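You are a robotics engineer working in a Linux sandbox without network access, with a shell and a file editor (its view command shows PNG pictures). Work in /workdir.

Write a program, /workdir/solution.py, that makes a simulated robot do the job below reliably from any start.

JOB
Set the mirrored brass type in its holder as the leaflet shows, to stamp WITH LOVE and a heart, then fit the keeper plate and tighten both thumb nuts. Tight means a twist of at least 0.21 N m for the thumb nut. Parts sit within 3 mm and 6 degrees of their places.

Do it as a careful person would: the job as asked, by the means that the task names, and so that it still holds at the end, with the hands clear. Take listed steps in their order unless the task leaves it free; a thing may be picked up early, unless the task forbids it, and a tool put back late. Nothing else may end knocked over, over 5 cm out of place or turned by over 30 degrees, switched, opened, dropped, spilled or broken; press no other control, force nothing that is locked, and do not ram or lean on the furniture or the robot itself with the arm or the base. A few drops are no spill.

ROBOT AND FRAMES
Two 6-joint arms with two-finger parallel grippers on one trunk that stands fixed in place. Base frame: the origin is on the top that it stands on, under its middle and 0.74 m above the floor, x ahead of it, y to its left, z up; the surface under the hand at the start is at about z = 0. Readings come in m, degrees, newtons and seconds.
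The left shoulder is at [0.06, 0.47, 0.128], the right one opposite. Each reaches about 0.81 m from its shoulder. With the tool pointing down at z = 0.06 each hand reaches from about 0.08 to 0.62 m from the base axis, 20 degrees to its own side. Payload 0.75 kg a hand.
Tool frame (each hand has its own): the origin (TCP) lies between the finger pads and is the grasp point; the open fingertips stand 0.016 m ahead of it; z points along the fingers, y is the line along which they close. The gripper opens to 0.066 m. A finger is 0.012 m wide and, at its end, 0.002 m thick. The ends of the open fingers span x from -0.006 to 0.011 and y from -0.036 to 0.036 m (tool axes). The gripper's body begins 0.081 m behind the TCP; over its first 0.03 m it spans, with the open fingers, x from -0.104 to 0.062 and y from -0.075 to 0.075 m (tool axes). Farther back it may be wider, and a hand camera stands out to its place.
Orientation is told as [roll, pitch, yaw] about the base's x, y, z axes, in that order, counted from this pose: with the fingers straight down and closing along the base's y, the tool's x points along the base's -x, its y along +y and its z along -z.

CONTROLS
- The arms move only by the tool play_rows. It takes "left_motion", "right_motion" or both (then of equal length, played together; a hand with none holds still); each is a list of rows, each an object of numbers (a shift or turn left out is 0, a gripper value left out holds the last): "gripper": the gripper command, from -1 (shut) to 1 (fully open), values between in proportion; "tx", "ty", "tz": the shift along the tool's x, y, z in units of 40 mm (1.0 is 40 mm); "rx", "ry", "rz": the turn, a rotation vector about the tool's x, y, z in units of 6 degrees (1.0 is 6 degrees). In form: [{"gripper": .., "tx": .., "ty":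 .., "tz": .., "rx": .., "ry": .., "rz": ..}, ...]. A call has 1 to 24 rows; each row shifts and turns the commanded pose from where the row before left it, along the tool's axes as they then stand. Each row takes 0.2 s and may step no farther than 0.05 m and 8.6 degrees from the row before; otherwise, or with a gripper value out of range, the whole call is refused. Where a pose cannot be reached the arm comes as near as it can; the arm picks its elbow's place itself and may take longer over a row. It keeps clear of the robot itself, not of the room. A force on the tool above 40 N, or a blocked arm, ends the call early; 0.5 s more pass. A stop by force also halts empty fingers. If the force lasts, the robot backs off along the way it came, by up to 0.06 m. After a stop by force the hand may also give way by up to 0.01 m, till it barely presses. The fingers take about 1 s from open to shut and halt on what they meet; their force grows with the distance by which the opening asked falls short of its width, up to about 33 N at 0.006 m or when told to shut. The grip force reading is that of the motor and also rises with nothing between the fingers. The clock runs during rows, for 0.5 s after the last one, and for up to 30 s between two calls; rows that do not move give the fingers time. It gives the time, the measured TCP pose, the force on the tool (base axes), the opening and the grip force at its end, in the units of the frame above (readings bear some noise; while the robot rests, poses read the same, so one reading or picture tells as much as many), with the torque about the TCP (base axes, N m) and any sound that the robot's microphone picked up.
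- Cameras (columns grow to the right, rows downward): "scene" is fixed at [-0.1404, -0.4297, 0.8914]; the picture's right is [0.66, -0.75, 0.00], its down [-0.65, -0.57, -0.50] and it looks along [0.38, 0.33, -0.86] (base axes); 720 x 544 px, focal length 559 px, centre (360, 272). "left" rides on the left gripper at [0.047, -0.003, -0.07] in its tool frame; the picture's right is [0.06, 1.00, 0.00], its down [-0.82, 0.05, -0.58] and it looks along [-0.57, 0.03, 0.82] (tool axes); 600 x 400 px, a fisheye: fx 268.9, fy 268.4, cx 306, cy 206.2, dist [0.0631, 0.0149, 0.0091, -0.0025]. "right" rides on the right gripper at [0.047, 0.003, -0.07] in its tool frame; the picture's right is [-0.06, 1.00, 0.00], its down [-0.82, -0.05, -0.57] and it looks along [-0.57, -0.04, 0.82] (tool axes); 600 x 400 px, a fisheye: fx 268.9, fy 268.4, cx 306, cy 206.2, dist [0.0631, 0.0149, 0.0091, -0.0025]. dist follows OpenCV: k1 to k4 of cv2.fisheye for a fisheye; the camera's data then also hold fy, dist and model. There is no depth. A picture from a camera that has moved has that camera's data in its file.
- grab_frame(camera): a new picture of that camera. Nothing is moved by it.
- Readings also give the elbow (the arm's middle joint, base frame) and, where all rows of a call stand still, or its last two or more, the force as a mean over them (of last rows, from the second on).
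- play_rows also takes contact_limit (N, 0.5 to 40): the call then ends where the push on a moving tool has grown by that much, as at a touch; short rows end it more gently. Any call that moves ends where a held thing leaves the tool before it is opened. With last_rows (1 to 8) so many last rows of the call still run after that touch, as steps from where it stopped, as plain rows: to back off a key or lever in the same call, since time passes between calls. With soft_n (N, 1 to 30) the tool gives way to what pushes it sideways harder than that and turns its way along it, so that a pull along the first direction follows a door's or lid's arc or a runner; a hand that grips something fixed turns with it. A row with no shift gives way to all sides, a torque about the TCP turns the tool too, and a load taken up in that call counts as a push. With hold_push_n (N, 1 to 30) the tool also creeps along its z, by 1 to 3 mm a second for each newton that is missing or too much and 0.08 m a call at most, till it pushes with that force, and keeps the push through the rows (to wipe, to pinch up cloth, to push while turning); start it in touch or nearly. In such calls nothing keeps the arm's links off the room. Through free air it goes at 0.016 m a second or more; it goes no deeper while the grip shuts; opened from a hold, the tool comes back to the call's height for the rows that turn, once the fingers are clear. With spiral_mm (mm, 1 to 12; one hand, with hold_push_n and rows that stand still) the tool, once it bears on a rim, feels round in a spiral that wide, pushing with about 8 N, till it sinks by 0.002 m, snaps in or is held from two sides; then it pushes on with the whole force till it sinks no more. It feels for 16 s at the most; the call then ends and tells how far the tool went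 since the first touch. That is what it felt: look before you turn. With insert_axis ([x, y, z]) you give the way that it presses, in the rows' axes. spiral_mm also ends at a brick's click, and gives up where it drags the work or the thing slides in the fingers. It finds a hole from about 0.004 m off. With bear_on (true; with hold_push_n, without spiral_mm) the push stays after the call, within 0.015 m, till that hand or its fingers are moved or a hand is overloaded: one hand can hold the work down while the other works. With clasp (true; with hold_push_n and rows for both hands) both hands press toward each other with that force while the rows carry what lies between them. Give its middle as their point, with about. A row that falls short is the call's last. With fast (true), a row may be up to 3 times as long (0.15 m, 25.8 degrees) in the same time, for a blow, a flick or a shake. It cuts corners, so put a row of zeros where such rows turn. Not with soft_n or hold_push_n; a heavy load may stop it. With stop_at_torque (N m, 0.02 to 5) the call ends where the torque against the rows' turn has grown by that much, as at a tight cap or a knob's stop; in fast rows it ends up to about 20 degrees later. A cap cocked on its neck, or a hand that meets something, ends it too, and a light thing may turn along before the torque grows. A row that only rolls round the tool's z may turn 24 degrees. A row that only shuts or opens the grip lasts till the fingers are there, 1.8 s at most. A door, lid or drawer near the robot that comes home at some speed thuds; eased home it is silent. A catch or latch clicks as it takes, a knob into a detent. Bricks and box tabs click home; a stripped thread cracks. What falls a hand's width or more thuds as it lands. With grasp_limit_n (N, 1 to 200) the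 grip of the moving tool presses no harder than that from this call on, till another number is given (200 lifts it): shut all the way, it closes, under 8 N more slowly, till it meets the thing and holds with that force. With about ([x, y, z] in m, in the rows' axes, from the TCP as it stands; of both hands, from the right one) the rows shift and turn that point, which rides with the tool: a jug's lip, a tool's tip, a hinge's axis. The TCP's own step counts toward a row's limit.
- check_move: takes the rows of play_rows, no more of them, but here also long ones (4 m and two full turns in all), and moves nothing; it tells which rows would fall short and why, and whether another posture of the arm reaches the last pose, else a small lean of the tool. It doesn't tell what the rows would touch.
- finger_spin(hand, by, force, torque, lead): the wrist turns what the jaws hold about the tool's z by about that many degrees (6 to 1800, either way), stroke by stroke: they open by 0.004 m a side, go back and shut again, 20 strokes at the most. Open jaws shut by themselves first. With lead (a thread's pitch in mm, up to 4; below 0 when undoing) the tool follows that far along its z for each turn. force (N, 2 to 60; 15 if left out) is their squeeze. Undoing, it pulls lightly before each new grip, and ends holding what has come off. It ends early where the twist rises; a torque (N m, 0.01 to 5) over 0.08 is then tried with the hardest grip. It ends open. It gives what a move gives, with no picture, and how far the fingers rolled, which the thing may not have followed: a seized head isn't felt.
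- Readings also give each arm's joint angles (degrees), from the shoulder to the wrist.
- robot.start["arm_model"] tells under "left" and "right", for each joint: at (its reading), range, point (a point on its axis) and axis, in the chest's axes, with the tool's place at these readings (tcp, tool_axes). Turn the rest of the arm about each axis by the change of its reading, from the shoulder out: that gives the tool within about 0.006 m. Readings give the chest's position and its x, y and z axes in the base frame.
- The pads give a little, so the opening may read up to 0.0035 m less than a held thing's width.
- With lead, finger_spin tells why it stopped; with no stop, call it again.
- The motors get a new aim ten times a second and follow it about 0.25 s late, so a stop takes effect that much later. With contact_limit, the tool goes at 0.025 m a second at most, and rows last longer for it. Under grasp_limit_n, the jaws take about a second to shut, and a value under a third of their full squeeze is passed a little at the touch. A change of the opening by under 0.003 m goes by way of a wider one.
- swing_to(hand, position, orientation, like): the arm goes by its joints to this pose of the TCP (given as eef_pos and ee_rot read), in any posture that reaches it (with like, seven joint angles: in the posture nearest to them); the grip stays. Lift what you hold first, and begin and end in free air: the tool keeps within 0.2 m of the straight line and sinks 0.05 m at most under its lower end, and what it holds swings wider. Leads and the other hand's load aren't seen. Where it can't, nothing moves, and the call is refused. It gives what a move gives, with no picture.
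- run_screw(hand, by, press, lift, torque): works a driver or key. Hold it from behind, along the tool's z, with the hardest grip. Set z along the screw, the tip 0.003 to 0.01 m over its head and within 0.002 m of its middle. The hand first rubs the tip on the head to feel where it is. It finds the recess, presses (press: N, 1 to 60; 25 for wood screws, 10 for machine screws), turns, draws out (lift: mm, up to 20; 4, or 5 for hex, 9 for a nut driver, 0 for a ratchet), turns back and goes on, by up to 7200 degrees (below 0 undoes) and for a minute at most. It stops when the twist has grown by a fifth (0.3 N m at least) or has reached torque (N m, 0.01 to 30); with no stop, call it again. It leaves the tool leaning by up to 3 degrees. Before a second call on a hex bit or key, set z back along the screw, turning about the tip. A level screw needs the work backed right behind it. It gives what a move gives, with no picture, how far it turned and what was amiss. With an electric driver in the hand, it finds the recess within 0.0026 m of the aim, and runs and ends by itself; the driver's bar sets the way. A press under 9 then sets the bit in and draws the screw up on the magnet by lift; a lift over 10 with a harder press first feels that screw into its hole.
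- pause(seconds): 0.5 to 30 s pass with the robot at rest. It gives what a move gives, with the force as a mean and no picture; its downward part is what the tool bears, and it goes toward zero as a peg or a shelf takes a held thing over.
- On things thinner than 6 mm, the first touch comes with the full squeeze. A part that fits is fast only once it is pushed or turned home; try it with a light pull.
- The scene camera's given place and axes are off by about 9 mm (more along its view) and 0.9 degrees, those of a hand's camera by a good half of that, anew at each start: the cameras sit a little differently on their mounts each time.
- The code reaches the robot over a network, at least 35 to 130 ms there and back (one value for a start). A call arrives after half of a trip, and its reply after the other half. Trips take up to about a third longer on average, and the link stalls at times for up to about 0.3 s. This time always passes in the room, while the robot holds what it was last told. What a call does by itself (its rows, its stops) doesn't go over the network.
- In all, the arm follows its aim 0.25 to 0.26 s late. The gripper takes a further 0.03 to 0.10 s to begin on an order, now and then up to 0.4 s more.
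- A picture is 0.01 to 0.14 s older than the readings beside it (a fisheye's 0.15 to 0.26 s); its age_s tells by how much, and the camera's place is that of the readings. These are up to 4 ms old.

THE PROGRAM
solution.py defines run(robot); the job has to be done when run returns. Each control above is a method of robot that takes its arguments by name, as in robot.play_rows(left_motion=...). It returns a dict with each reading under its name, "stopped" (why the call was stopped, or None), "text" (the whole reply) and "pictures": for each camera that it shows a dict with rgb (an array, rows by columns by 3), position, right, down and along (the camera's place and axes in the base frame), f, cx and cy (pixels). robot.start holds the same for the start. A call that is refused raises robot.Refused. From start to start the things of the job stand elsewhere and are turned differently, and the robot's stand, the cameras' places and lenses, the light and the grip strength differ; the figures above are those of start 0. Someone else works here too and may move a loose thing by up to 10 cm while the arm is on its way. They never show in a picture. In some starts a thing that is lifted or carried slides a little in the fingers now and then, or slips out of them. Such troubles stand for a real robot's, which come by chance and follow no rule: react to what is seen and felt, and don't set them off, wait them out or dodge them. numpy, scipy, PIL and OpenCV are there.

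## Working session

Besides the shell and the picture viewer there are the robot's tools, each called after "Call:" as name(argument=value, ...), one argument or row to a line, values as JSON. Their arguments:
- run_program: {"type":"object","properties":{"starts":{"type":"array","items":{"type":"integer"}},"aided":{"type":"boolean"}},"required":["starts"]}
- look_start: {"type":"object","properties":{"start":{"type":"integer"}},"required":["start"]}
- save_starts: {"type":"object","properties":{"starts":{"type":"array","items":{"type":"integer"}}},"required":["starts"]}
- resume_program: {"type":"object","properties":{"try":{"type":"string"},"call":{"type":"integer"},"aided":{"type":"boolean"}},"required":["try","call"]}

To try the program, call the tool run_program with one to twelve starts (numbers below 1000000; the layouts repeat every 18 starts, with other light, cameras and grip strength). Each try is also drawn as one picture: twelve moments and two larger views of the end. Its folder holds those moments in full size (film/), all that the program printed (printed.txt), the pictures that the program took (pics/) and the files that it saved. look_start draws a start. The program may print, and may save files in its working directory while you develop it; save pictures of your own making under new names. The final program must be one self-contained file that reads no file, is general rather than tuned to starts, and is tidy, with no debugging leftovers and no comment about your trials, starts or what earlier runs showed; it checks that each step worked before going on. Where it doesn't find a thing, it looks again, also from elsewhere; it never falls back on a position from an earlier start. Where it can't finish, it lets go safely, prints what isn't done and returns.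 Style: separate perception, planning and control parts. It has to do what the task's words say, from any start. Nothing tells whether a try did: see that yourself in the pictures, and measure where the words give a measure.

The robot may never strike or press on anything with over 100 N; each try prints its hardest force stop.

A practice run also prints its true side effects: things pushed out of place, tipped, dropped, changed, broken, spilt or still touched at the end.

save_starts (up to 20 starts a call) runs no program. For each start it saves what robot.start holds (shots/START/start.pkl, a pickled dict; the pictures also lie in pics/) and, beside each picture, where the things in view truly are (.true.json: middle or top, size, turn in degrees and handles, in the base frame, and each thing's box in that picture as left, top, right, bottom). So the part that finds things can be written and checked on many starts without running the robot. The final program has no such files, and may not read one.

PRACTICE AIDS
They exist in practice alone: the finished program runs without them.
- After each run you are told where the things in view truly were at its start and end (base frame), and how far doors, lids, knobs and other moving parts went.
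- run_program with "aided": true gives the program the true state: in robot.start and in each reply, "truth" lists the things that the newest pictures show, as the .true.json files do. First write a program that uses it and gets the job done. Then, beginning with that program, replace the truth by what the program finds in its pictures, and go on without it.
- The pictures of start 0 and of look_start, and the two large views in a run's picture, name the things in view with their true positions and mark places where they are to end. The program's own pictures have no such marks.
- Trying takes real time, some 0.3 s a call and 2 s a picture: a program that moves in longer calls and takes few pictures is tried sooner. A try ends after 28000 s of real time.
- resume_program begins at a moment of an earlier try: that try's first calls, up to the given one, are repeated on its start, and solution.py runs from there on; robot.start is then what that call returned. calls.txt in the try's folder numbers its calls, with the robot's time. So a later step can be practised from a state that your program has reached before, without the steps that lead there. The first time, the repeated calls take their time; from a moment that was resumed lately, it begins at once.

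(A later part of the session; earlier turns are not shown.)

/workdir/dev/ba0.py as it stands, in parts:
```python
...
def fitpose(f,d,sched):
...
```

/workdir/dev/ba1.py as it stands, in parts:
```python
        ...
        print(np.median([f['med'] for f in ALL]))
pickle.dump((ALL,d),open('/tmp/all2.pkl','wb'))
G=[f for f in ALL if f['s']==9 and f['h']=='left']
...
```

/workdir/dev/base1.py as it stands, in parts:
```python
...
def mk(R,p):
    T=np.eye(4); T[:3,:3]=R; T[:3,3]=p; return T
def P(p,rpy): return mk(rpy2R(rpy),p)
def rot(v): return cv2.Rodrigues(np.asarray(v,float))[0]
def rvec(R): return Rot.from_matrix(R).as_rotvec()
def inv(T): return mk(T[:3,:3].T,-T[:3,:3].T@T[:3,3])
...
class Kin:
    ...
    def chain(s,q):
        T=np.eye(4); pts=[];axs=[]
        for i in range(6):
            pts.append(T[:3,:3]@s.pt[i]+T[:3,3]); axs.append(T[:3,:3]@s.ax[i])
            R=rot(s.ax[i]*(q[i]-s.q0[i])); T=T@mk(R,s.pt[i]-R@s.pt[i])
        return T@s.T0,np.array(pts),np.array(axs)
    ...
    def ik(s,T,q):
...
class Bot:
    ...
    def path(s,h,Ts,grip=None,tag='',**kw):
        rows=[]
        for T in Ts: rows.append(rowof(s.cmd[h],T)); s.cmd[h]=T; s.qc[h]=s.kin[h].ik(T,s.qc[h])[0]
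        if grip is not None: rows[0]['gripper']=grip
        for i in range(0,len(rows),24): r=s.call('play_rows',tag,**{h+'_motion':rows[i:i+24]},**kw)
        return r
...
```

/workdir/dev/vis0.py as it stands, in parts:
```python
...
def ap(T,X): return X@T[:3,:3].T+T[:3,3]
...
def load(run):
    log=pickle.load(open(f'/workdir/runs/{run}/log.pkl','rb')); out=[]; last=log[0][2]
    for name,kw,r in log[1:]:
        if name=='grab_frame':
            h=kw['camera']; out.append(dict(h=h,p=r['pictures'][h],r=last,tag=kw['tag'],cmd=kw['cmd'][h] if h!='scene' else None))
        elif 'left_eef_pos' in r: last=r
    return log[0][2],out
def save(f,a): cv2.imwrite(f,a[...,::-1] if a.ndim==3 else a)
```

View /tmp/a.png

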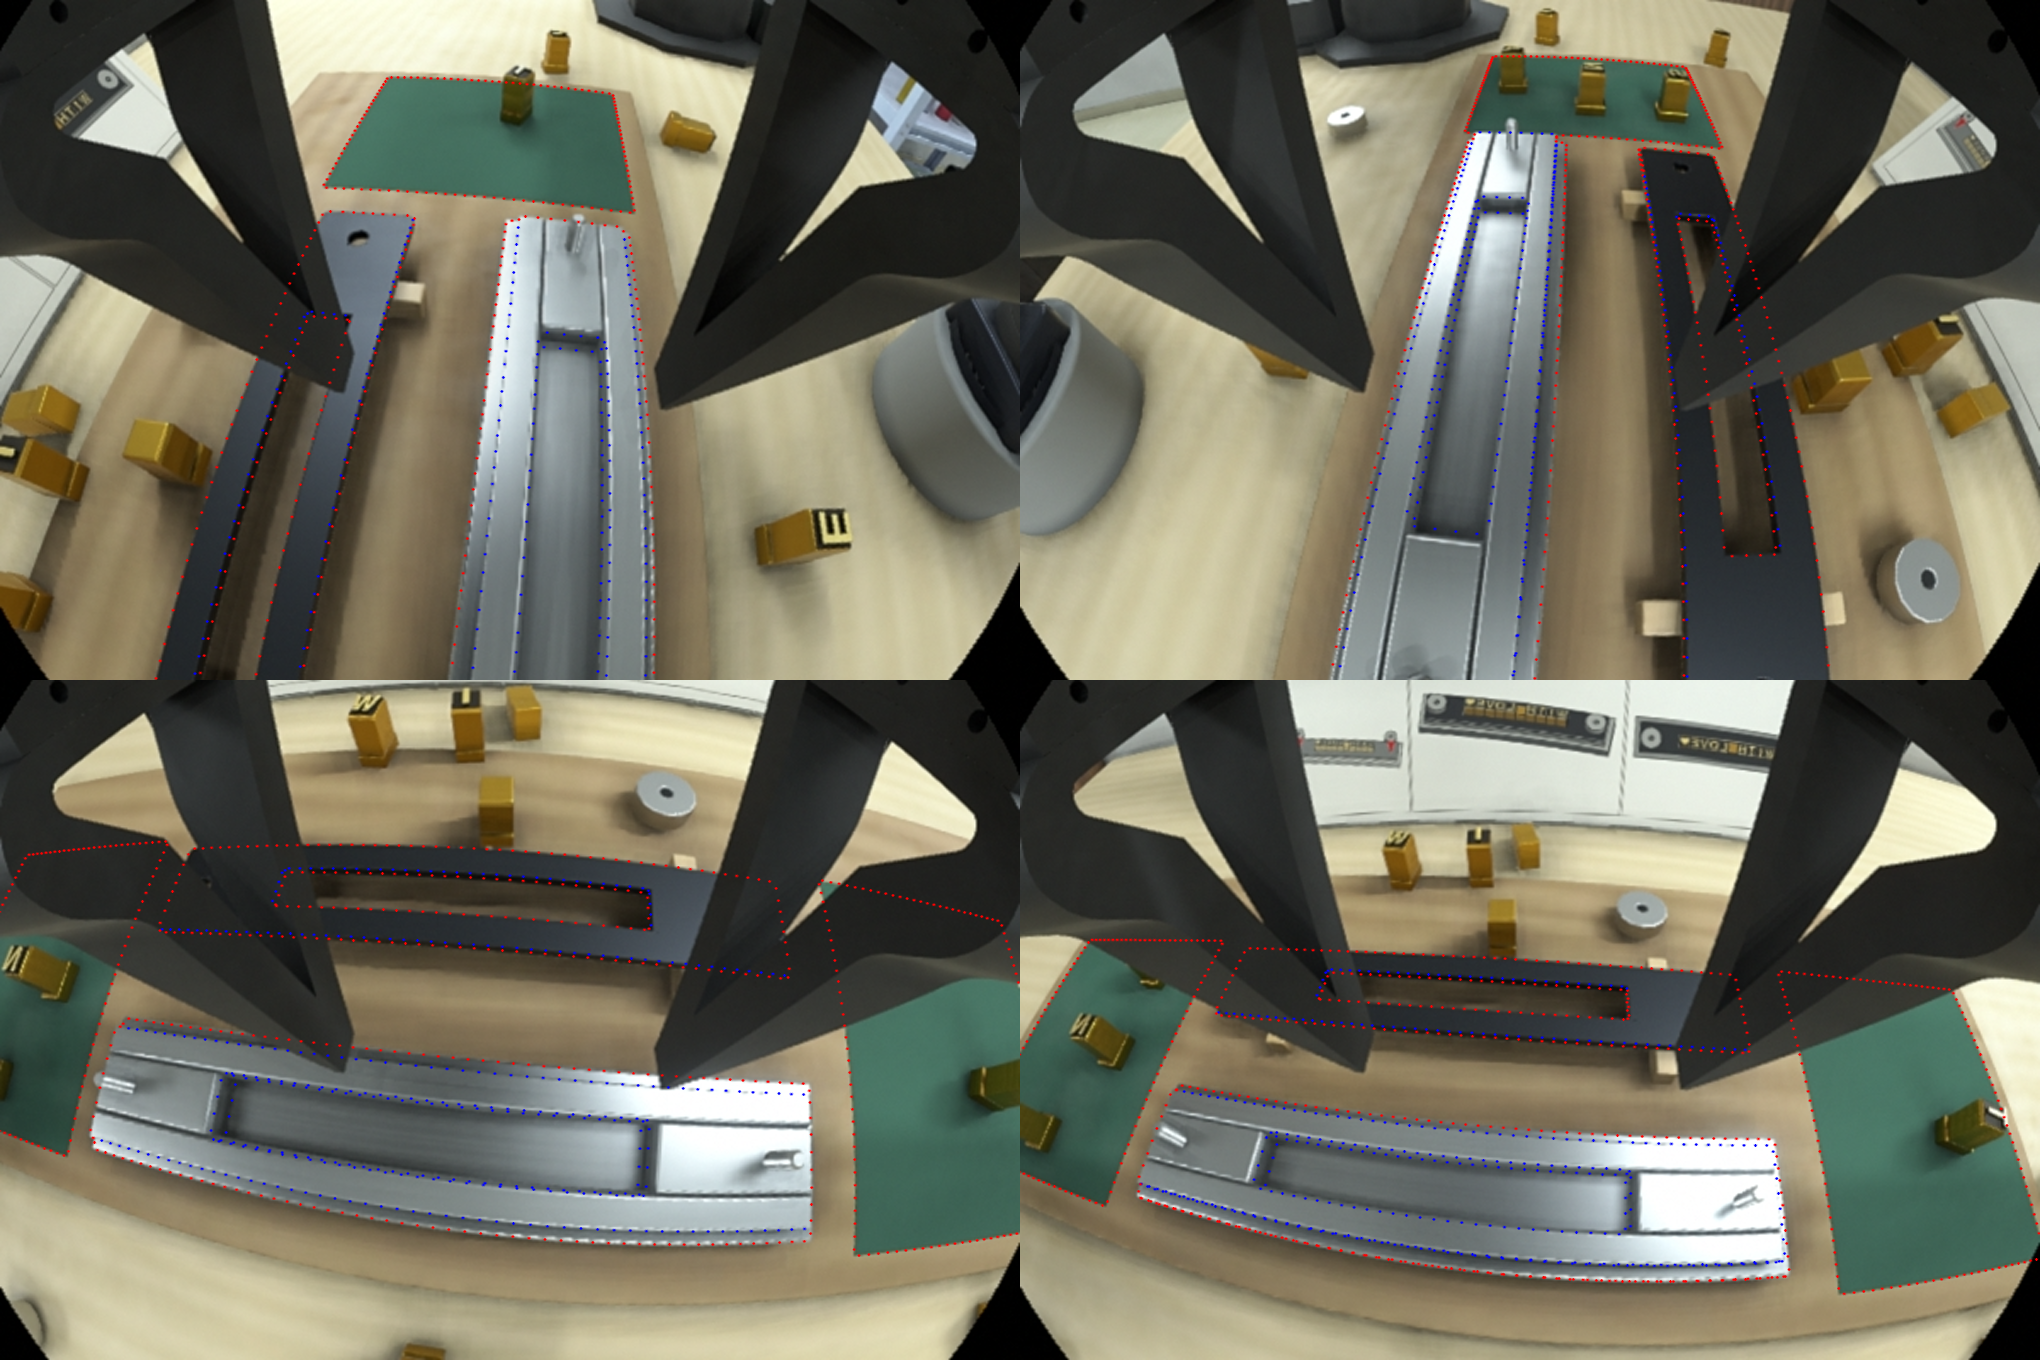

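```bash
cd /workdir/dev; cat > /tmp/t.py <<'EOF'
import sys; sys.path.insert(0,'/workdir/dev')
from ba0 import *
ALL,d=pickle.load(open('/tmp/all2.pkl','rb'))
for f in ALL: f['fs']=1.0
d.update(mx0=-.105,mx1=.06,my0=.165,my1=.3,bz=.0135,rz=.0225,rL=.128,bL=.135,bW=.028,rW=.022)
G=[f for f in ALL if f['n']>250]
for f in G: f['pw']=0.1; f['C0']=f['C'].copy(); fitpose(f,d,[(2.5,'mkh')])
pickle.dump((ALL,d),open('/tmp/all3.pkl','wb'))
# average the rectified holder over many views, at several heights: the right height is the sharpest
out=[]
for z in(.020,.022,.024,.030,.031,.032,.046):
    acc=0;wt=0
    for f in G:
        if f['C'][2,3]>0.22: continue
        m=top(f['p'],f['C'],z,(-.102,-.034),(-.142,.142),0.0002,img=(1-f['mask']).astype(np.float32))
        a=top(f['p'],f['C'],z,(-.102,-.034),(-.142,.142),0.0002).astype(np.float32).mean(2)
        hp=cv2.GaussianBlur(a,(0,0),1)-cv2.GaussianBlur(a,(0,0),8)
        m=cv2.erode((m>0.99).astype(np.float32),np.ones((25,25))); acc=acc+hp*m; wt=wt+m
    a=acc/(wt+1e-3); a=(a+a[::-1]+a[:,::-1]+a[::-1,::-1])/4
    a=np.clip(128+a*7,0,255).astype(np.uint8)[:,:900].copy(); cv2.putText(a,f'{z}',(5,20),0,.7,255,2); out.append(a)
out.append(out[0]*0)
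save('/tmp/a.png',np.hstack([np.vstack(out[:4]),np.vstack(out[4:])]))
EOF
time python3 /tmp/t.py
```

```text
real	5m55.668s
user	5m0.366s
sys	1m14.378s
```

View /tmp/a.png

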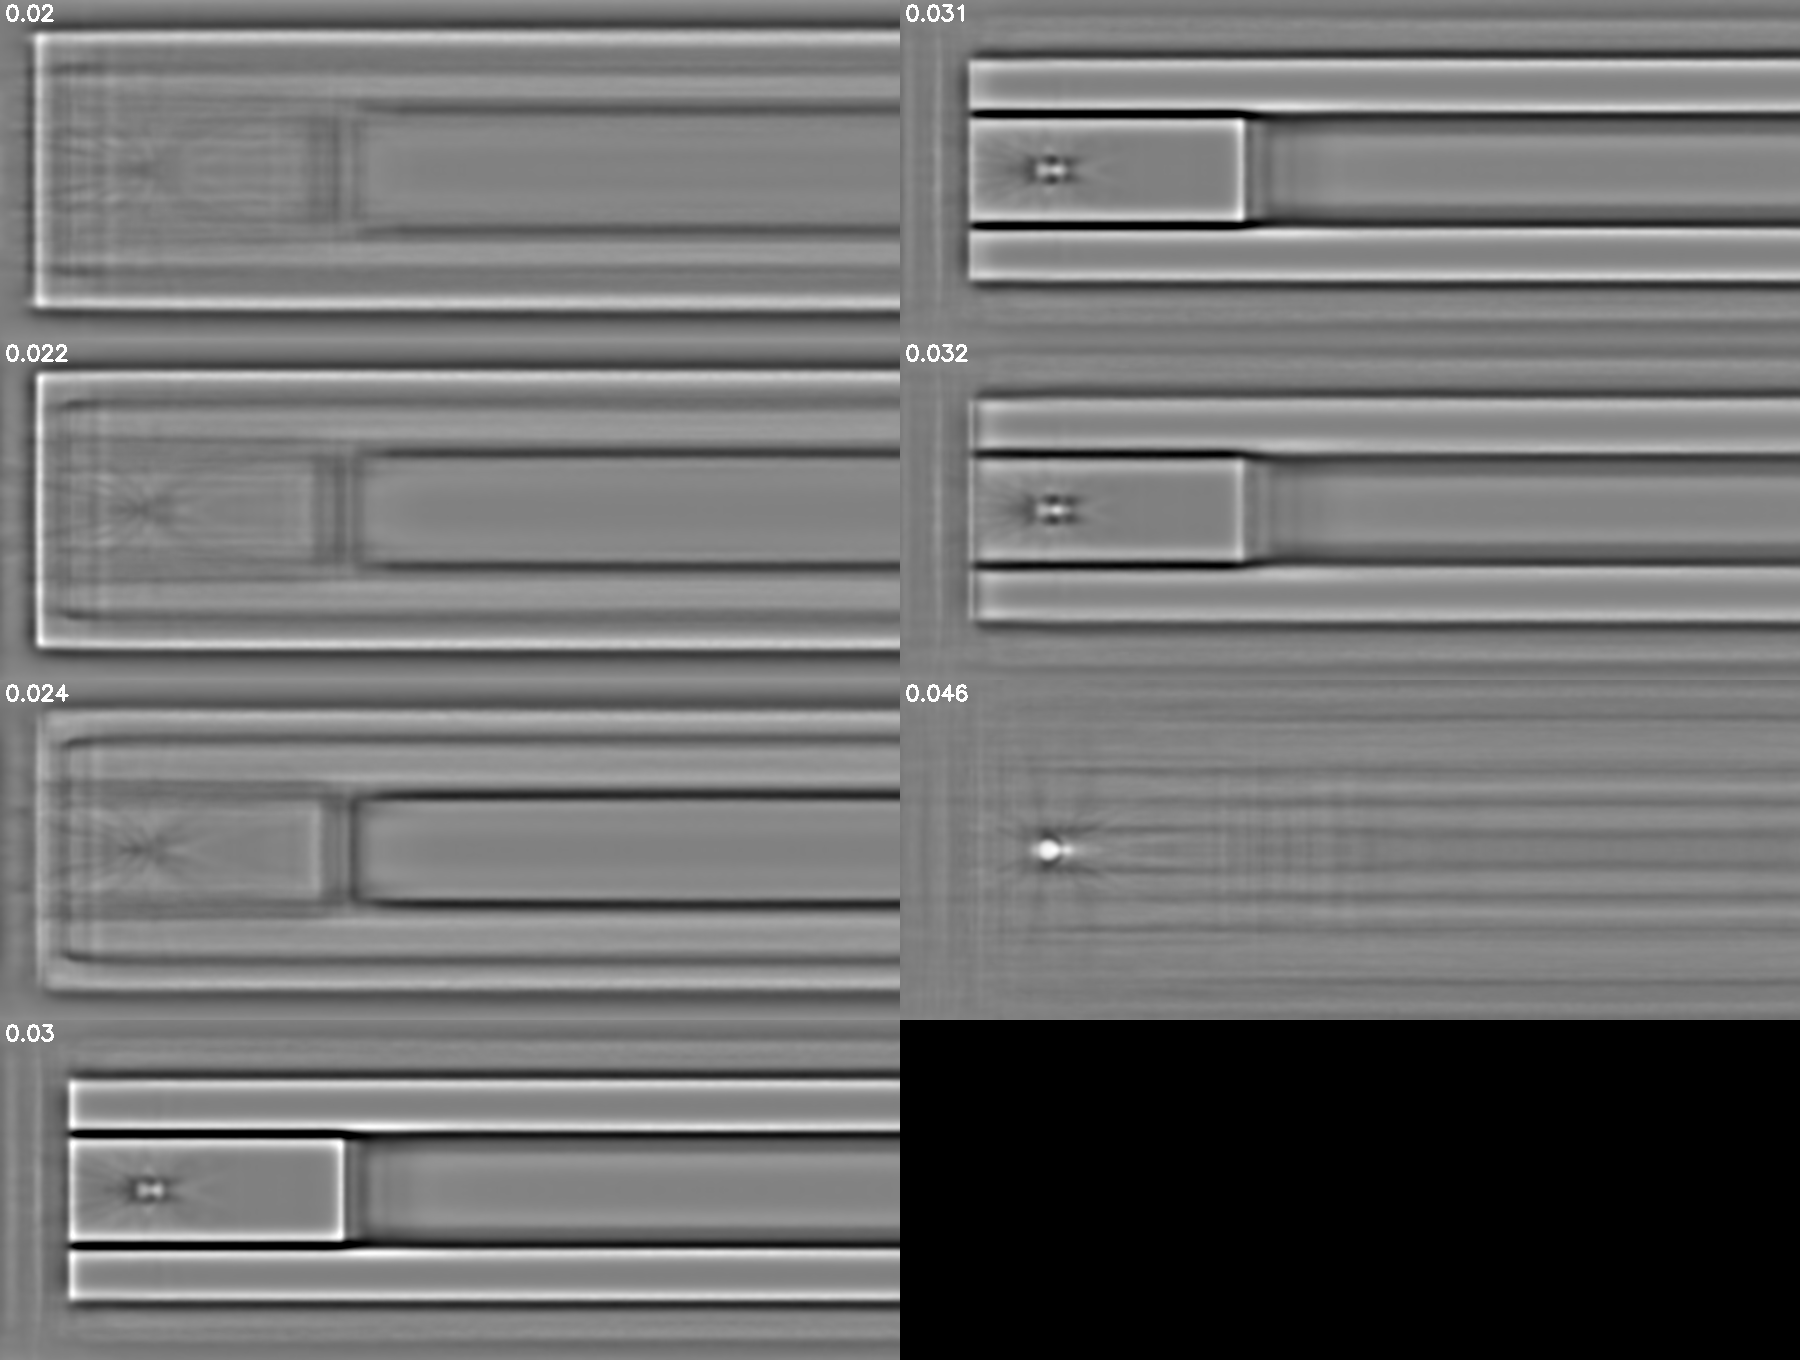

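```bash
cd /workdir/dev
cat > /tmp/t.py <<'EOF'
import sys; sys.path.insert(0,'/workdir/dev')
from ba0 import *
ALL,d=pickle.load(open('/tmp/all3.pkl','rb'))
out=[]
for f in ALL:
    if f['n']>250 and f['med']<0.6:
        out.append({k:f[k] for k in('s','h','r','cmd','C','Cr','cov','n','med')})
K={}
for s in BOARD:
    st=pickle.load(open(f'/workdir/shots/{s}/start.pkl','rb'))
    for h in('left','right'): K[s,h]=Kin(st,h)
pickle.dump((out,K),open('/workdir/dev/poses.pkl','wb')); print(len(out))
EOF
python3 /tmp/t.py
cat > kin1.py <<'EOF'
from fit0 import *
from scipy.optimize import least_squares
BOARD={3:(.27,.01),5:(.32,.06),6:(.27,-.04),7:(.32,.06),8:(.32,.06),9:(.27,.06),10:(.22,.06),11:(.32,.06)}
F,K=pickle.load(open('poses.pkl','rb'))
XC={'left':mk(rot(np.radians([-28.1,-26.48,83.65])),[.0473,-.0027,-.0703]),'right':mk(rot(np.radians([-26.87,-28.57,90.23])),[.0472,.003,-.0702])}
np.set_printoptions(linewidth=200,precision=2,suppress=True)
for f in F:
    h=f['h']; k=K[f['s'],h]; W=mk(np.eye(3),[*BOARD[f['s']],0]); f['Ct']=W@f['C']; f['Cg']=W@f['Cr']
    q=np.radians(np.array(f['r'][h+'_joint angles'])[J]); f['qj']=q
    f['qt']=k.ik(P(f['r'][h+'_eef_pos'],f['r'][h+'_ee_rot']),q)[0]; f['qg']=k.ik(f['Cg']@inv(XC[h]),q)[0]; f['qc']=k.ik(f['cmd'],q)[0]
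def twist(p,a): return np.hstack([np.cross(p,a),a])
def design(f,src):
    "columns in camera frame twist"
    k=K[f['s'],f['h']]; T,p,a=k.chain(f[src]); C=T@XC[f['h']]; R=C[:3,:3]
    Jq=np.vstack([R.T@np.cross(a,C[:3,3]-p).T,R.T@a.T])
    D=inv(C)@f['Ct']; e=np.r_[D[:3,3],rvec(D[:3,:3])]
    Jb=np.vstack([np.hstack([R.T,R.T@np.cross(np.eye(3),C[:3,3]-p[1]).T]),np.hstack([np.zeros((3,3)),R.T])])
    lev=lambda j,x: np.cross(x-p[j],[0,0,-1])@a[j]
    d405=ap(T,np.array([-.08,0,-.1]))
    return e,Jq,Jb,dict(sh=[lev(1,p[2]),lev(1,p[4]),lev(1,p[5])],el=[lev(2,p[4]),lev(2,p[5])],fr=lev(3,p[5]),wp=lev(4,p[5]),wr=lev(5,d405),frd=lev(3,d405),wpd=lev(4,d405))
if __name__=='__main__':
  print('cam-vs-tcp joints',np.degrees(np.std([f['qg']-f['qt'] for f in F],0)),'tcp-vs-joint',np.degrees(np.std([f['qj']-f['qt'] for f in F],0)))
  print('cmd-read mean',np.degrees(np.mean([f['qc']-f['qt'] for f in F],0)),'std',np.degrees(np.std([f['qc']-f['qt'] for f in F],0)))
  for src in('qj','qt','qg'):
    for model in('cam','cam+q','cam+q+base','cam+q+grav','cam+q+grav+base','cam+q+grav+back'):
        res=[]
        for key in K:
            G=[f for f in F if (f['s'],f['h'])==key]; A=[];b=[];Ws=[]
            for f in G:
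                e,Jq,Jb,g=design(f,src); cols=[np.eye(6)]
                if '+q' in model: cols.append(Jq[:,:5])
                if 'base' in model: cols.append(Jb)
                if 'grav' in model: cols+=[Jq[:,[1]]*(g['sh'][0]*.4+g['sh'][2]*.6),Jq[:,[2]]*g['el'][1],Jq[:,[3]]*g['fr'],Jq[:,[4]]*g['wp']]
                if 'back' in model: cols+=[Jq*np.tanh((f['qc']-f['qt'])/0.002)]
                A.append(np.hstack(cols)); b.append(e)
            w=np.array([1e3]*3+[57.3*3]*3); A=np.array(A); b=np.array(b)
            Aw=(A*w[None,:,None]).reshape(-1,A.shape[2]); x=np.linalg.lstsq(Aw,(b*w).ravel(),rcond=1e-6)[0]
            res.append((b-A@x)*np.sqrt(b.size/(b.size-len(x))))
        r=np.vstack(res)*[1e3,1e3,1e3,57.3,57.3,57.3]; print(src,model,'rms',np.sqrt((r**2).mean(0)),'mad',1.48*np.median(np.abs(r),0))
EOF
python3 kin1.py
```

```text
158
cam-vs-tcp joints [0.08 0.18 0.24 0.08 0.11 0.11] tcp-vs-joint [0.04 0.05 0.07 0.05 0.05 0.06]
cmd-read mean [ 0.02  0.06 -0.19  0.18  0.05 -0.03] std [0.27 0.61 0.6  0.28 0.35 0.39]
qj cam rms [3.28 3.25 2.11 1.51 1.17 0.8 ] mad [2.94 3.46 2.17 1.35 1.07 0.72]
qj cam+q rms [1.1  1.33 0.91 0.23 0.2  0.13] mad [0.96 1.03 0.79 0.15 0.15 0.1 ]
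qj cam+q+base rms [0.72 0.93 0.58 0.18 0.17 0.13] mad [0.52 0.59 0.43 0.15 0.13 0.11]
qj cam+q+grav rms [1.13 1.35 0.77 0.23 0.22 0.14] mad [1.   0.98 0.51 0.15 0.16 0.13]
qj cam+q+grav+base rms [0.75 0.99 0.64 0.17 0.17 0.13] mad [0.53 0.55 0.42 0.13 0.13 0.11]
qj cam+q+grav+back rms [1.13 1.39 0.76 0.24 0.25 0.16] mad [0.91 0.97 0.53 0.16 0.19 0.14]
qt cam rms [3.32 3.23 2.09 1.5  1.17 0.8 ] mad [3.05 3.43 2.11 1.32 1.11 0.7 ]
qt cam+q rms [1.12 1.31 0.92 0.23 0.2  0.12] mad [0.97 0.9  0.67 0.15 0.16 0.1 ]
qt cam+q+base rms [0.73 0.88 0.56 0.18 0.17 0.12] mad [0.55 0.54 0.43 0.13 0.12 0.1 ]
qt cam+q+grav rms [1.14 1.33 0.79 0.23 0.22 0.14] mad [1.06 0.87 0.57 0.15 0.15 0.13]
qt cam+q+grav+base rms [0.76 0.93 0.63 0.17 0.17 0.12] mad [0.58 0.55 0.38 0.13 0.12 0.09]
qt cam+q+grav+back rms [1.13 1.4  0.78 0.24 0.25 0.16] mad [1.01 0.94 0.53 0.17 0.17 0.13]
qg cam rms [3.47 3.22 2.17 1.51 1.18 0.81] mad [3.17 2.93 2.05 1.3  1.11 0.72]
qg cam+q rms [1.15 1.32 0.9  0.22 0.2  0.12] mad [1.   0.91 0.69 0.14 0.15 0.09]
qg cam+q+base rms [0.73 0.89 0.55 0.17 0.17 0.12] mad [0.52 0.5  0.36 0.13 0.11 0.1 ]
qg cam+q+grav rms [1.17 1.35 0.77 0.23 0.22 0.13] mad [1.05 0.85 0.52 0.15 0.17 0.12]
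qg cam+q+grav+base rms [0.76 0.95 0.62 0.16 0.17 0.12] mad [0.56 0.49 0.38 0.12 0.12 0.1 ]
qg cam+q+grav+back rms [1.15 1.42 0.76 0.23 0.25 0.15] mad [0.99 0.89 0.52 0.17 0.17 0.12]
```

```bash
cd /workdir; ls; ls dev runs; wc -l dev/*.py solution.py
```

```text
dev
pics
runs
shots
solution.py
start0
dev:
ba0.py
ba1.py
base0.py
base1.py
fit0.py
kin1.py
mont.py
poses.pkl
vis0.py

runs:
002_start3
003_start0
004_start0
004_start1
004_start2
004_start3
005_start10
005_start11
005_start3
005_start5
005_start6
005_start7
005_start8
005_start9
   64 dev/ba0.py
   26 dev/ba1.py
   17 dev/base0.py
   69 dev/base1.py
   62 dev/fit0.py
   39 dev/kin1.py
   11 dev/mont.py
   28 dev/vis0.py
   89 solution.py
  405 total
```

```bash
cd /workdir; cat dev/base1.py; cat dev/vis0.py; cat dev/fit0.py; cat dev/mont.py
```

```text
import numpy as np, pickle, time, os, sys, cv2
from scipy.spatial.transform import Rotation as Rot
R0=np.diag([-1.,1.,-1.])
def rpy2R(r): return Rot.from_euler('xyz',r,degrees=True).as_matrix()@R0
def R2rpy(R): return Rot.from_matrix(R@R0).as_euler('xyz',degrees=True)
def mk(R,p):
    T=np.eye(4); T[:3,:3]=R; T[:3,3]=p; return T
def P(p,rpy): return mk(rpy2R(rpy),p)
def rot(v): return cv2.Rodrigues(np.asarray(v,float))[0]
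def rvec(R): return Rot.from_matrix(R).as_rotvec()
def inv(T): return mk(T[:3,:3].T,-T[:3,:3].T@T[:3,3])
J=[0,1,3,4,5,6]
class Kin:
    def __init__(s,start,h):
        m=start['arm_model'][h]; C=np.array(start['chest axes']).T; c=np.array(start['chest position'])
        s.q0=np.radians(np.array(m['at'])[J]); s.lim=np.radians(np.array(m['range'])[J])
        s.pt=np.array(m['point'])[J]@C.T+c; a=np.array(m['axis'])[J]@C.T; s.ax=a/np.linalg.norm(a,axis=1)[:,None]
        s.T0=mk(C@Rot.from_matrix(np.array(m['tool_axes']).T).as_matrix(),C@m['tcp']+c)
    def chain(s,q):
        T=np.eye(4); pts=[];axs=[]
        for i in range(6):
            pts.append(T[:3,:3]@s.pt[i]+T[:3,3]); axs.append(T[:3,:3]@s.ax[i])
            R=rot(s.ax[i]*(q[i]-s.q0[i])); T=T@mk(R,s.pt[i]-R@s.pt[i])
        return T@s.T0,np.array(pts),np.array(axs)
    def fk(s,q): return s.chain(q)[0]
    def ik(s,T,q):
        q=np.array(q,float)
        for it in range(60):
            F,p,a=s.chain(q)
            e=np.r_[T[:3,3]-F[:3,3],0.2*rvec(T[:3,:3]@F[:3,:3].T)]
            if np.abs(e).max()<2e-6: break
            Jm=np.vstack([np.cross(a,F[:3,3]-p).T,0.2*a.T])
            d=Jm.T@np.linalg.solve(Jm@Jm.T+1e-6*np.eye(6),e)
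            q=np.clip(q+d*min(1,0.3/np.abs(d).max()),s.lim[:,0],s.lim[:,1])
        return q,np.linalg.norm(e)
def rowof(A,B):
    D=inv(A)@B; d=D[:3,3]/0.04; r=np.degrees(rvec(D[:3,:3]))/6
    return {k:float(v) for k,v in zip(['tx','ty','tz','rx','ry','rz'],np.r_[d,r])}
class Bot:
    def __init__(s,robot):
        s.robot=robot; s.r=robot.start; s.log=[('start',{},s.strip(robot.start))]
        s.kin={h:Kin(robot.start,h) for h in('left','right')}
        s.cmd={h:s.meas(h) for h in s.kin}; s.qc={h:s.q(h) for h in s.kin}
    def strip(s,r): return {k:v for k,v in r.items()}
    def meas(s,h): return P(s.r[h+'_eef_pos'],s.r[h+'_ee_rot'])
    def q(s,h): return np.radians(np.array(s.r[h+'_joint angles'])[J])
    def call(s,name,tag='',**kw):
        r=getattr(s.robot,name)(**kw)
        if 't' in r and 'left_eef_pos' in r: s.r=r
        s.log.append((name,dict(kw,tag=tag,cmd={h:s.cmd[h].copy() for h in s.cmd}),s.strip(r))); return r
    def path(s,h,Ts,grip=None,tag='',**kw):
        rows=[]
        for T in Ts: rows.append(rowof(s.cmd[h],T)); s.cmd[h]=T; s.qc[h]=s.kin[h].ik(T,s.qc[h])[0]
        if grip is not None: rows[0]['gripper']=grip
        for i in range(0,len(rows),24): r=s.call('play_rows',tag,**{h+'_motion':rows[i:i+24]},**kw)
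        return r
    def line(s,h,T,step=0.04,astep=8,**kw):
        A=s.cmd[h]; rv=rvec(A[:3,:3].T@T[:3,:3]); d=T[:3,3]-A[:3,3]
        n=int(max(1,np.ceil(np.linalg.norm(d)/step),np.ceil(np.degrees(np.linalg.norm(rv))/astep)))
        return s.path(h,[mk(A[:3,:3]@rot(rv*(i+1)/n),A[:3,3]+d*(i+1)/n) for i in range(n)],**kw)
    def go(s,h,p,rpy,**kw):
        "straight line, with roll/pitch/yaw interpolated as numbers (yaw may pass 180)"
        A=s.cmd[h]; r0=R2rpy(A[:3,:3]); y=np.degrees(s.qc[h][5]-s.qc[h][0])*(1 if h=='left' else -1)
        r0[2]+=360*np.round((y-r0[2])/360); rpy=np.array(rpy,float); p=np.array(p,float)
        n=int(max(1,np.ceil(np.linalg.norm(p-A[:3,3])/0.048),np.ceil(np.abs(rpy-r0).sum()/8.4)))
        if n>6 and kw.get('fast'): n=int(np.ceil(n/2.5))
        return s.path(h,[P(A[:3,3]+(p-A[:3,3])*(i+1)/n,r0+(rpy-r0)*(i+1)/n) for i in range(n)],**kw)
    def pic(s,cam,tag=''): return s.call('grab_frame',tag,camera=cam)['pictures'][cam]
    def save(s): pickle.dump(s.log,open('log.pkl','wb'))
from base1 import *
import json
def camT(p): 
    R=np.array([p['right'],p['down'],p['along']]).T
    u,s,v=np.linalg.svd(R); return mk(u@v,p['position'])
def proj(p,Xc,fs=1.0,dc=(0,0)):
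    r=np.hypot(Xc[...,0],Xc[...,1])+1e-12; th=np.arctan2(r,Xc[...,2]); k=p['dist']; t2=th*th
    d=th*(1+t2*(k[0]+t2*(k[1]+t2*(k[2]+t2*k[3]))))/r
    return np.stack([p['cx']+dc[0]+fs*p['f']*d*Xc[...,0],p['cy']+dc[1]+fs*p['fy']*d*Xc[...,1]],-1)
def unproj(p,uv,fs=1.0):
    uv=np.asarray(uv,float); x=(uv[...,0]-p['cx'])/p['f']/fs; y=(uv[...,1]-p['cy'])/p['fy']/fs; d=np.hypot(x,y)+1e-12; th=d.copy(); k=p['dist']
    for i in range(20):
        t2=th*th; th=d/(1+t2*(k[0]+t2*(k[1]+t2*(k[2]+t2*k[3]))))
    s=np.sin(th)/d; return np.stack([x*s,y*s,np.cos(th)],-1)
def ap(T,X): return X@T[:3,:3].T+T[:3,3]
def top(p,C,z,xr,yr,res,fs=1.0,img=None):
    xs=np.arange(xr[1],xr[0],-res); ys=np.arange(yr[1],yr[0],-res)
    X=np.stack(np.broadcast_arrays(xs[:,None],ys[None],z),-1)
    uv=proj(p,ap(inv(C),X),fs).astype(np.float32)
    return cv2.remap(p['rgb'] if img is None else img,uv[...,0],uv[...,1],cv2.INTER_CUBIC)
def load(run):
    log=pickle.load(open(f'/workdir/runs/{run}/log.pkl','rb')); out=[]; last=log[0][2]
    for name,kw,r in log[1:]:
        if name=='grab_frame':
            h=kw['camera']; out.append(dict(h=h,p=r['pictures'][h],r=last,tag=kw['tag'],cmd=kw['cmd'][h] if h!='scene' else None))
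        elif 'left_eef_pos' in r: last=r
    return log[0][2],out
def save(f,a): cv2.imwrite(f,a[...,::-1] if a.ndim==3 else a)
from vis0 import *
def box_edges(boxes,step):
    "boxes (B,2,3) lo/hi -> (box index, corner selectors, fraction) sample description"
    out=[]
    for b,(lo,hi) in enumerate(boxes):
        for ax in range(3):
            n=max(1,int(round((hi[ax]-lo[ax])/step))); o=[a for a in range(3) if a!=ax]
            for s0 in(0,1):
                for s1 in(0,1):
                    for i in range(n):
                        fr=np.zeros(3); fr[ax]=(i+.5)/n; fr[o[0]]=s0; fr[o[1]]=s1
                        out.append((b,ax,*fr))
    a=np.array(out); return a[:,0].astype(int),a[:,1].astype(int),a[:,2:]
def cast(boxes,o,d):
    "first hit: distance (inf if none) and face axis"
    with np.errstate(divide='ignore',invalid='ignore'):
        t=(boxes[None]-o)/d[:,None,None,:]
    tn=t.min(2); tf=t.max(2).min(-1); face=tn.argmax(-1); tn=tn.max(-1)
    tn=np.where((tn<tf)&(tn>0),tn,np.inf); k=tn.argmin(1); i=np.arange(len(d))
    return tn[i,k],face[i,k]
def classify(p,C,boxes,X,tan,fs=1.0,off=1.0):
    "C camera in object frame. returns uv, normal, kind (0 hidden,1 silhouette with normal outward,2 crease)"
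    Ci=inv(C); Xc=ap(Ci,X); uv=proj(p,Xc,fs); t=proj(p,ap(Ci,X+1e-4*tan),fs)-uv
    tl=np.linalg.norm(t,axis=1); n=np.stack([-t[:,1],t[:,0]],1)/(tl[:,None]+1e-12)
    o=C[:3,3]; dist=np.linalg.norm(X-o,axis=1)
    d0,_=cast(boxes,o,(X-o)/dist[:,None]); vis=d0>dist-2e-4
    da,fa=cast(boxes,o,unproj(p,uv+off*n,fs)@C[:3,:3].T); db,fb=cast(boxes,o,unproj(p,uv-off*n,fs)@C[:3,:3].T)
    ha,hb=np.isfinite(da),np.isfinite(db); kind=np.zeros(len(X),int)
    kind[ha^hb]=1; n[ha&~hb]*=-1
    with np.errstate(invalid='ignore'): kind[ha&hb&((fa!=fb)|(np.abs(da-db)>0.004))]=2
    kind[~vis|(Xc[:,2]<0.01)|(tl<0.02)]=0
    return uv,n,kind
def prof(img,uv,n,reach,step=0.5,along=(-1.2,0,1.2)):
    s=np.arange(-reach,reach+1e-6,step); t=np.stack([n[:,1],-n[:,0]],1); acc=0
    for a in along:
        m=((uv+a*t)[:,None]+s[None,:,None]*n[:,None]).astype(np.float32)
        acc=acc+cv2.remap(img,m[...,0],m[...,1],cv2.INTER_LINEAR,borderMode=cv2.BORDER_REPLICATE)
    return s,acc/len(along)
def peak(s,g):
    k=np.clip(g.argmax(1),1,g.shape[1]-2); i=np.arange(len(g)); a,b,c=g[i,k-1],g[i,k],g[i,k+1]
    d=np.clip(0.5*(a-c)/np.minimum(a-2*b+c,-1e-9),-1,1)
    return s[k]+d*(s[1]-s[0]),np.where((b>=a)&(b>=c),b,0)
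def search(img,feat,uv,n,reach):
    "feat rises outward (or None). returns offset, strength"
    s,c=prof(img,uv,n,reach+2); dc=c[:,4:]-c[:,:-4]; s2=s[2:-2]
    mag=np.linalg.norm(dc,axis=2)
    if feat is None: return peak(s2,mag)
    _,f=prof(feat,uv,n,reach+2); df=f[:,4:]-f[:,:-4]
    o,st=peak(s2,df*(1-0.3*(s2/reach)**2))
    o2,st2=peak(s2,mag*(np.abs(s2-o[:,None])<1.6))
    return np.where(st2>0,o2,o),st
def feats(rgb):
    a=rgb.astype(np.float32); s=a.sum(2)+30
    return a,(a[...,0]-a[...,1])/s,(a[...,0]-a[...,2])/s
def fingermask(F):
    v=np.array([cv2.GaussianBlur(f['p']['rgb'].max(2),(3,3),0)/np.percentile(f['p']['rgb'],90) for f in F])
    m=(np.percentile(v,85,axis=0)<0.5).astype(np.uint8)
    return cv2.dilate(m,np.ones((9,9),np.uint8))
def exp6(x): return mk(rot(x[3:6]),x[:3])
def inside(uv,mask):
    u=np.round(uv).astype(int); ok=(u[:,0]>3)&(u[:,0]<596)&(u[:,1]>3)&(u[:,1]<396)
    return ok&(mask[np.clip(u[:,1],0,399),np.clip(u[:,0],0,599)]==0)
import sys,cv2,numpy as np,glob,os
# usage: mont.py out cols scale files...   (hand pictures are turned upright)
out,cols,sc=sys.argv[1],int(sys.argv[2]),float(sys.argv[3]); fs=sys.argv[4:]
ims=[]
for f in fs:
    a=cv2.imread(f)
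    if a.shape[:2]==(400,600): a=a[::-1,::-1]
    a=cv2.resize(a,(int(600*sc),int(400*sc)),interpolation=cv2.INTER_CUBIC if sc>1 else cv2.INTER_AREA)
    cv2.putText(a,os.path.basename(f),(5,18),0,0.6,(0,255,255),2); ims.append(a)
while len(ims)%cols: ims.append(np.zeros_like(ims[0]))
cv2.imwrite(out,np.vstack([np.hstack(ims[i:i+cols]) for i in range(0,len(ims),cols)]))
```

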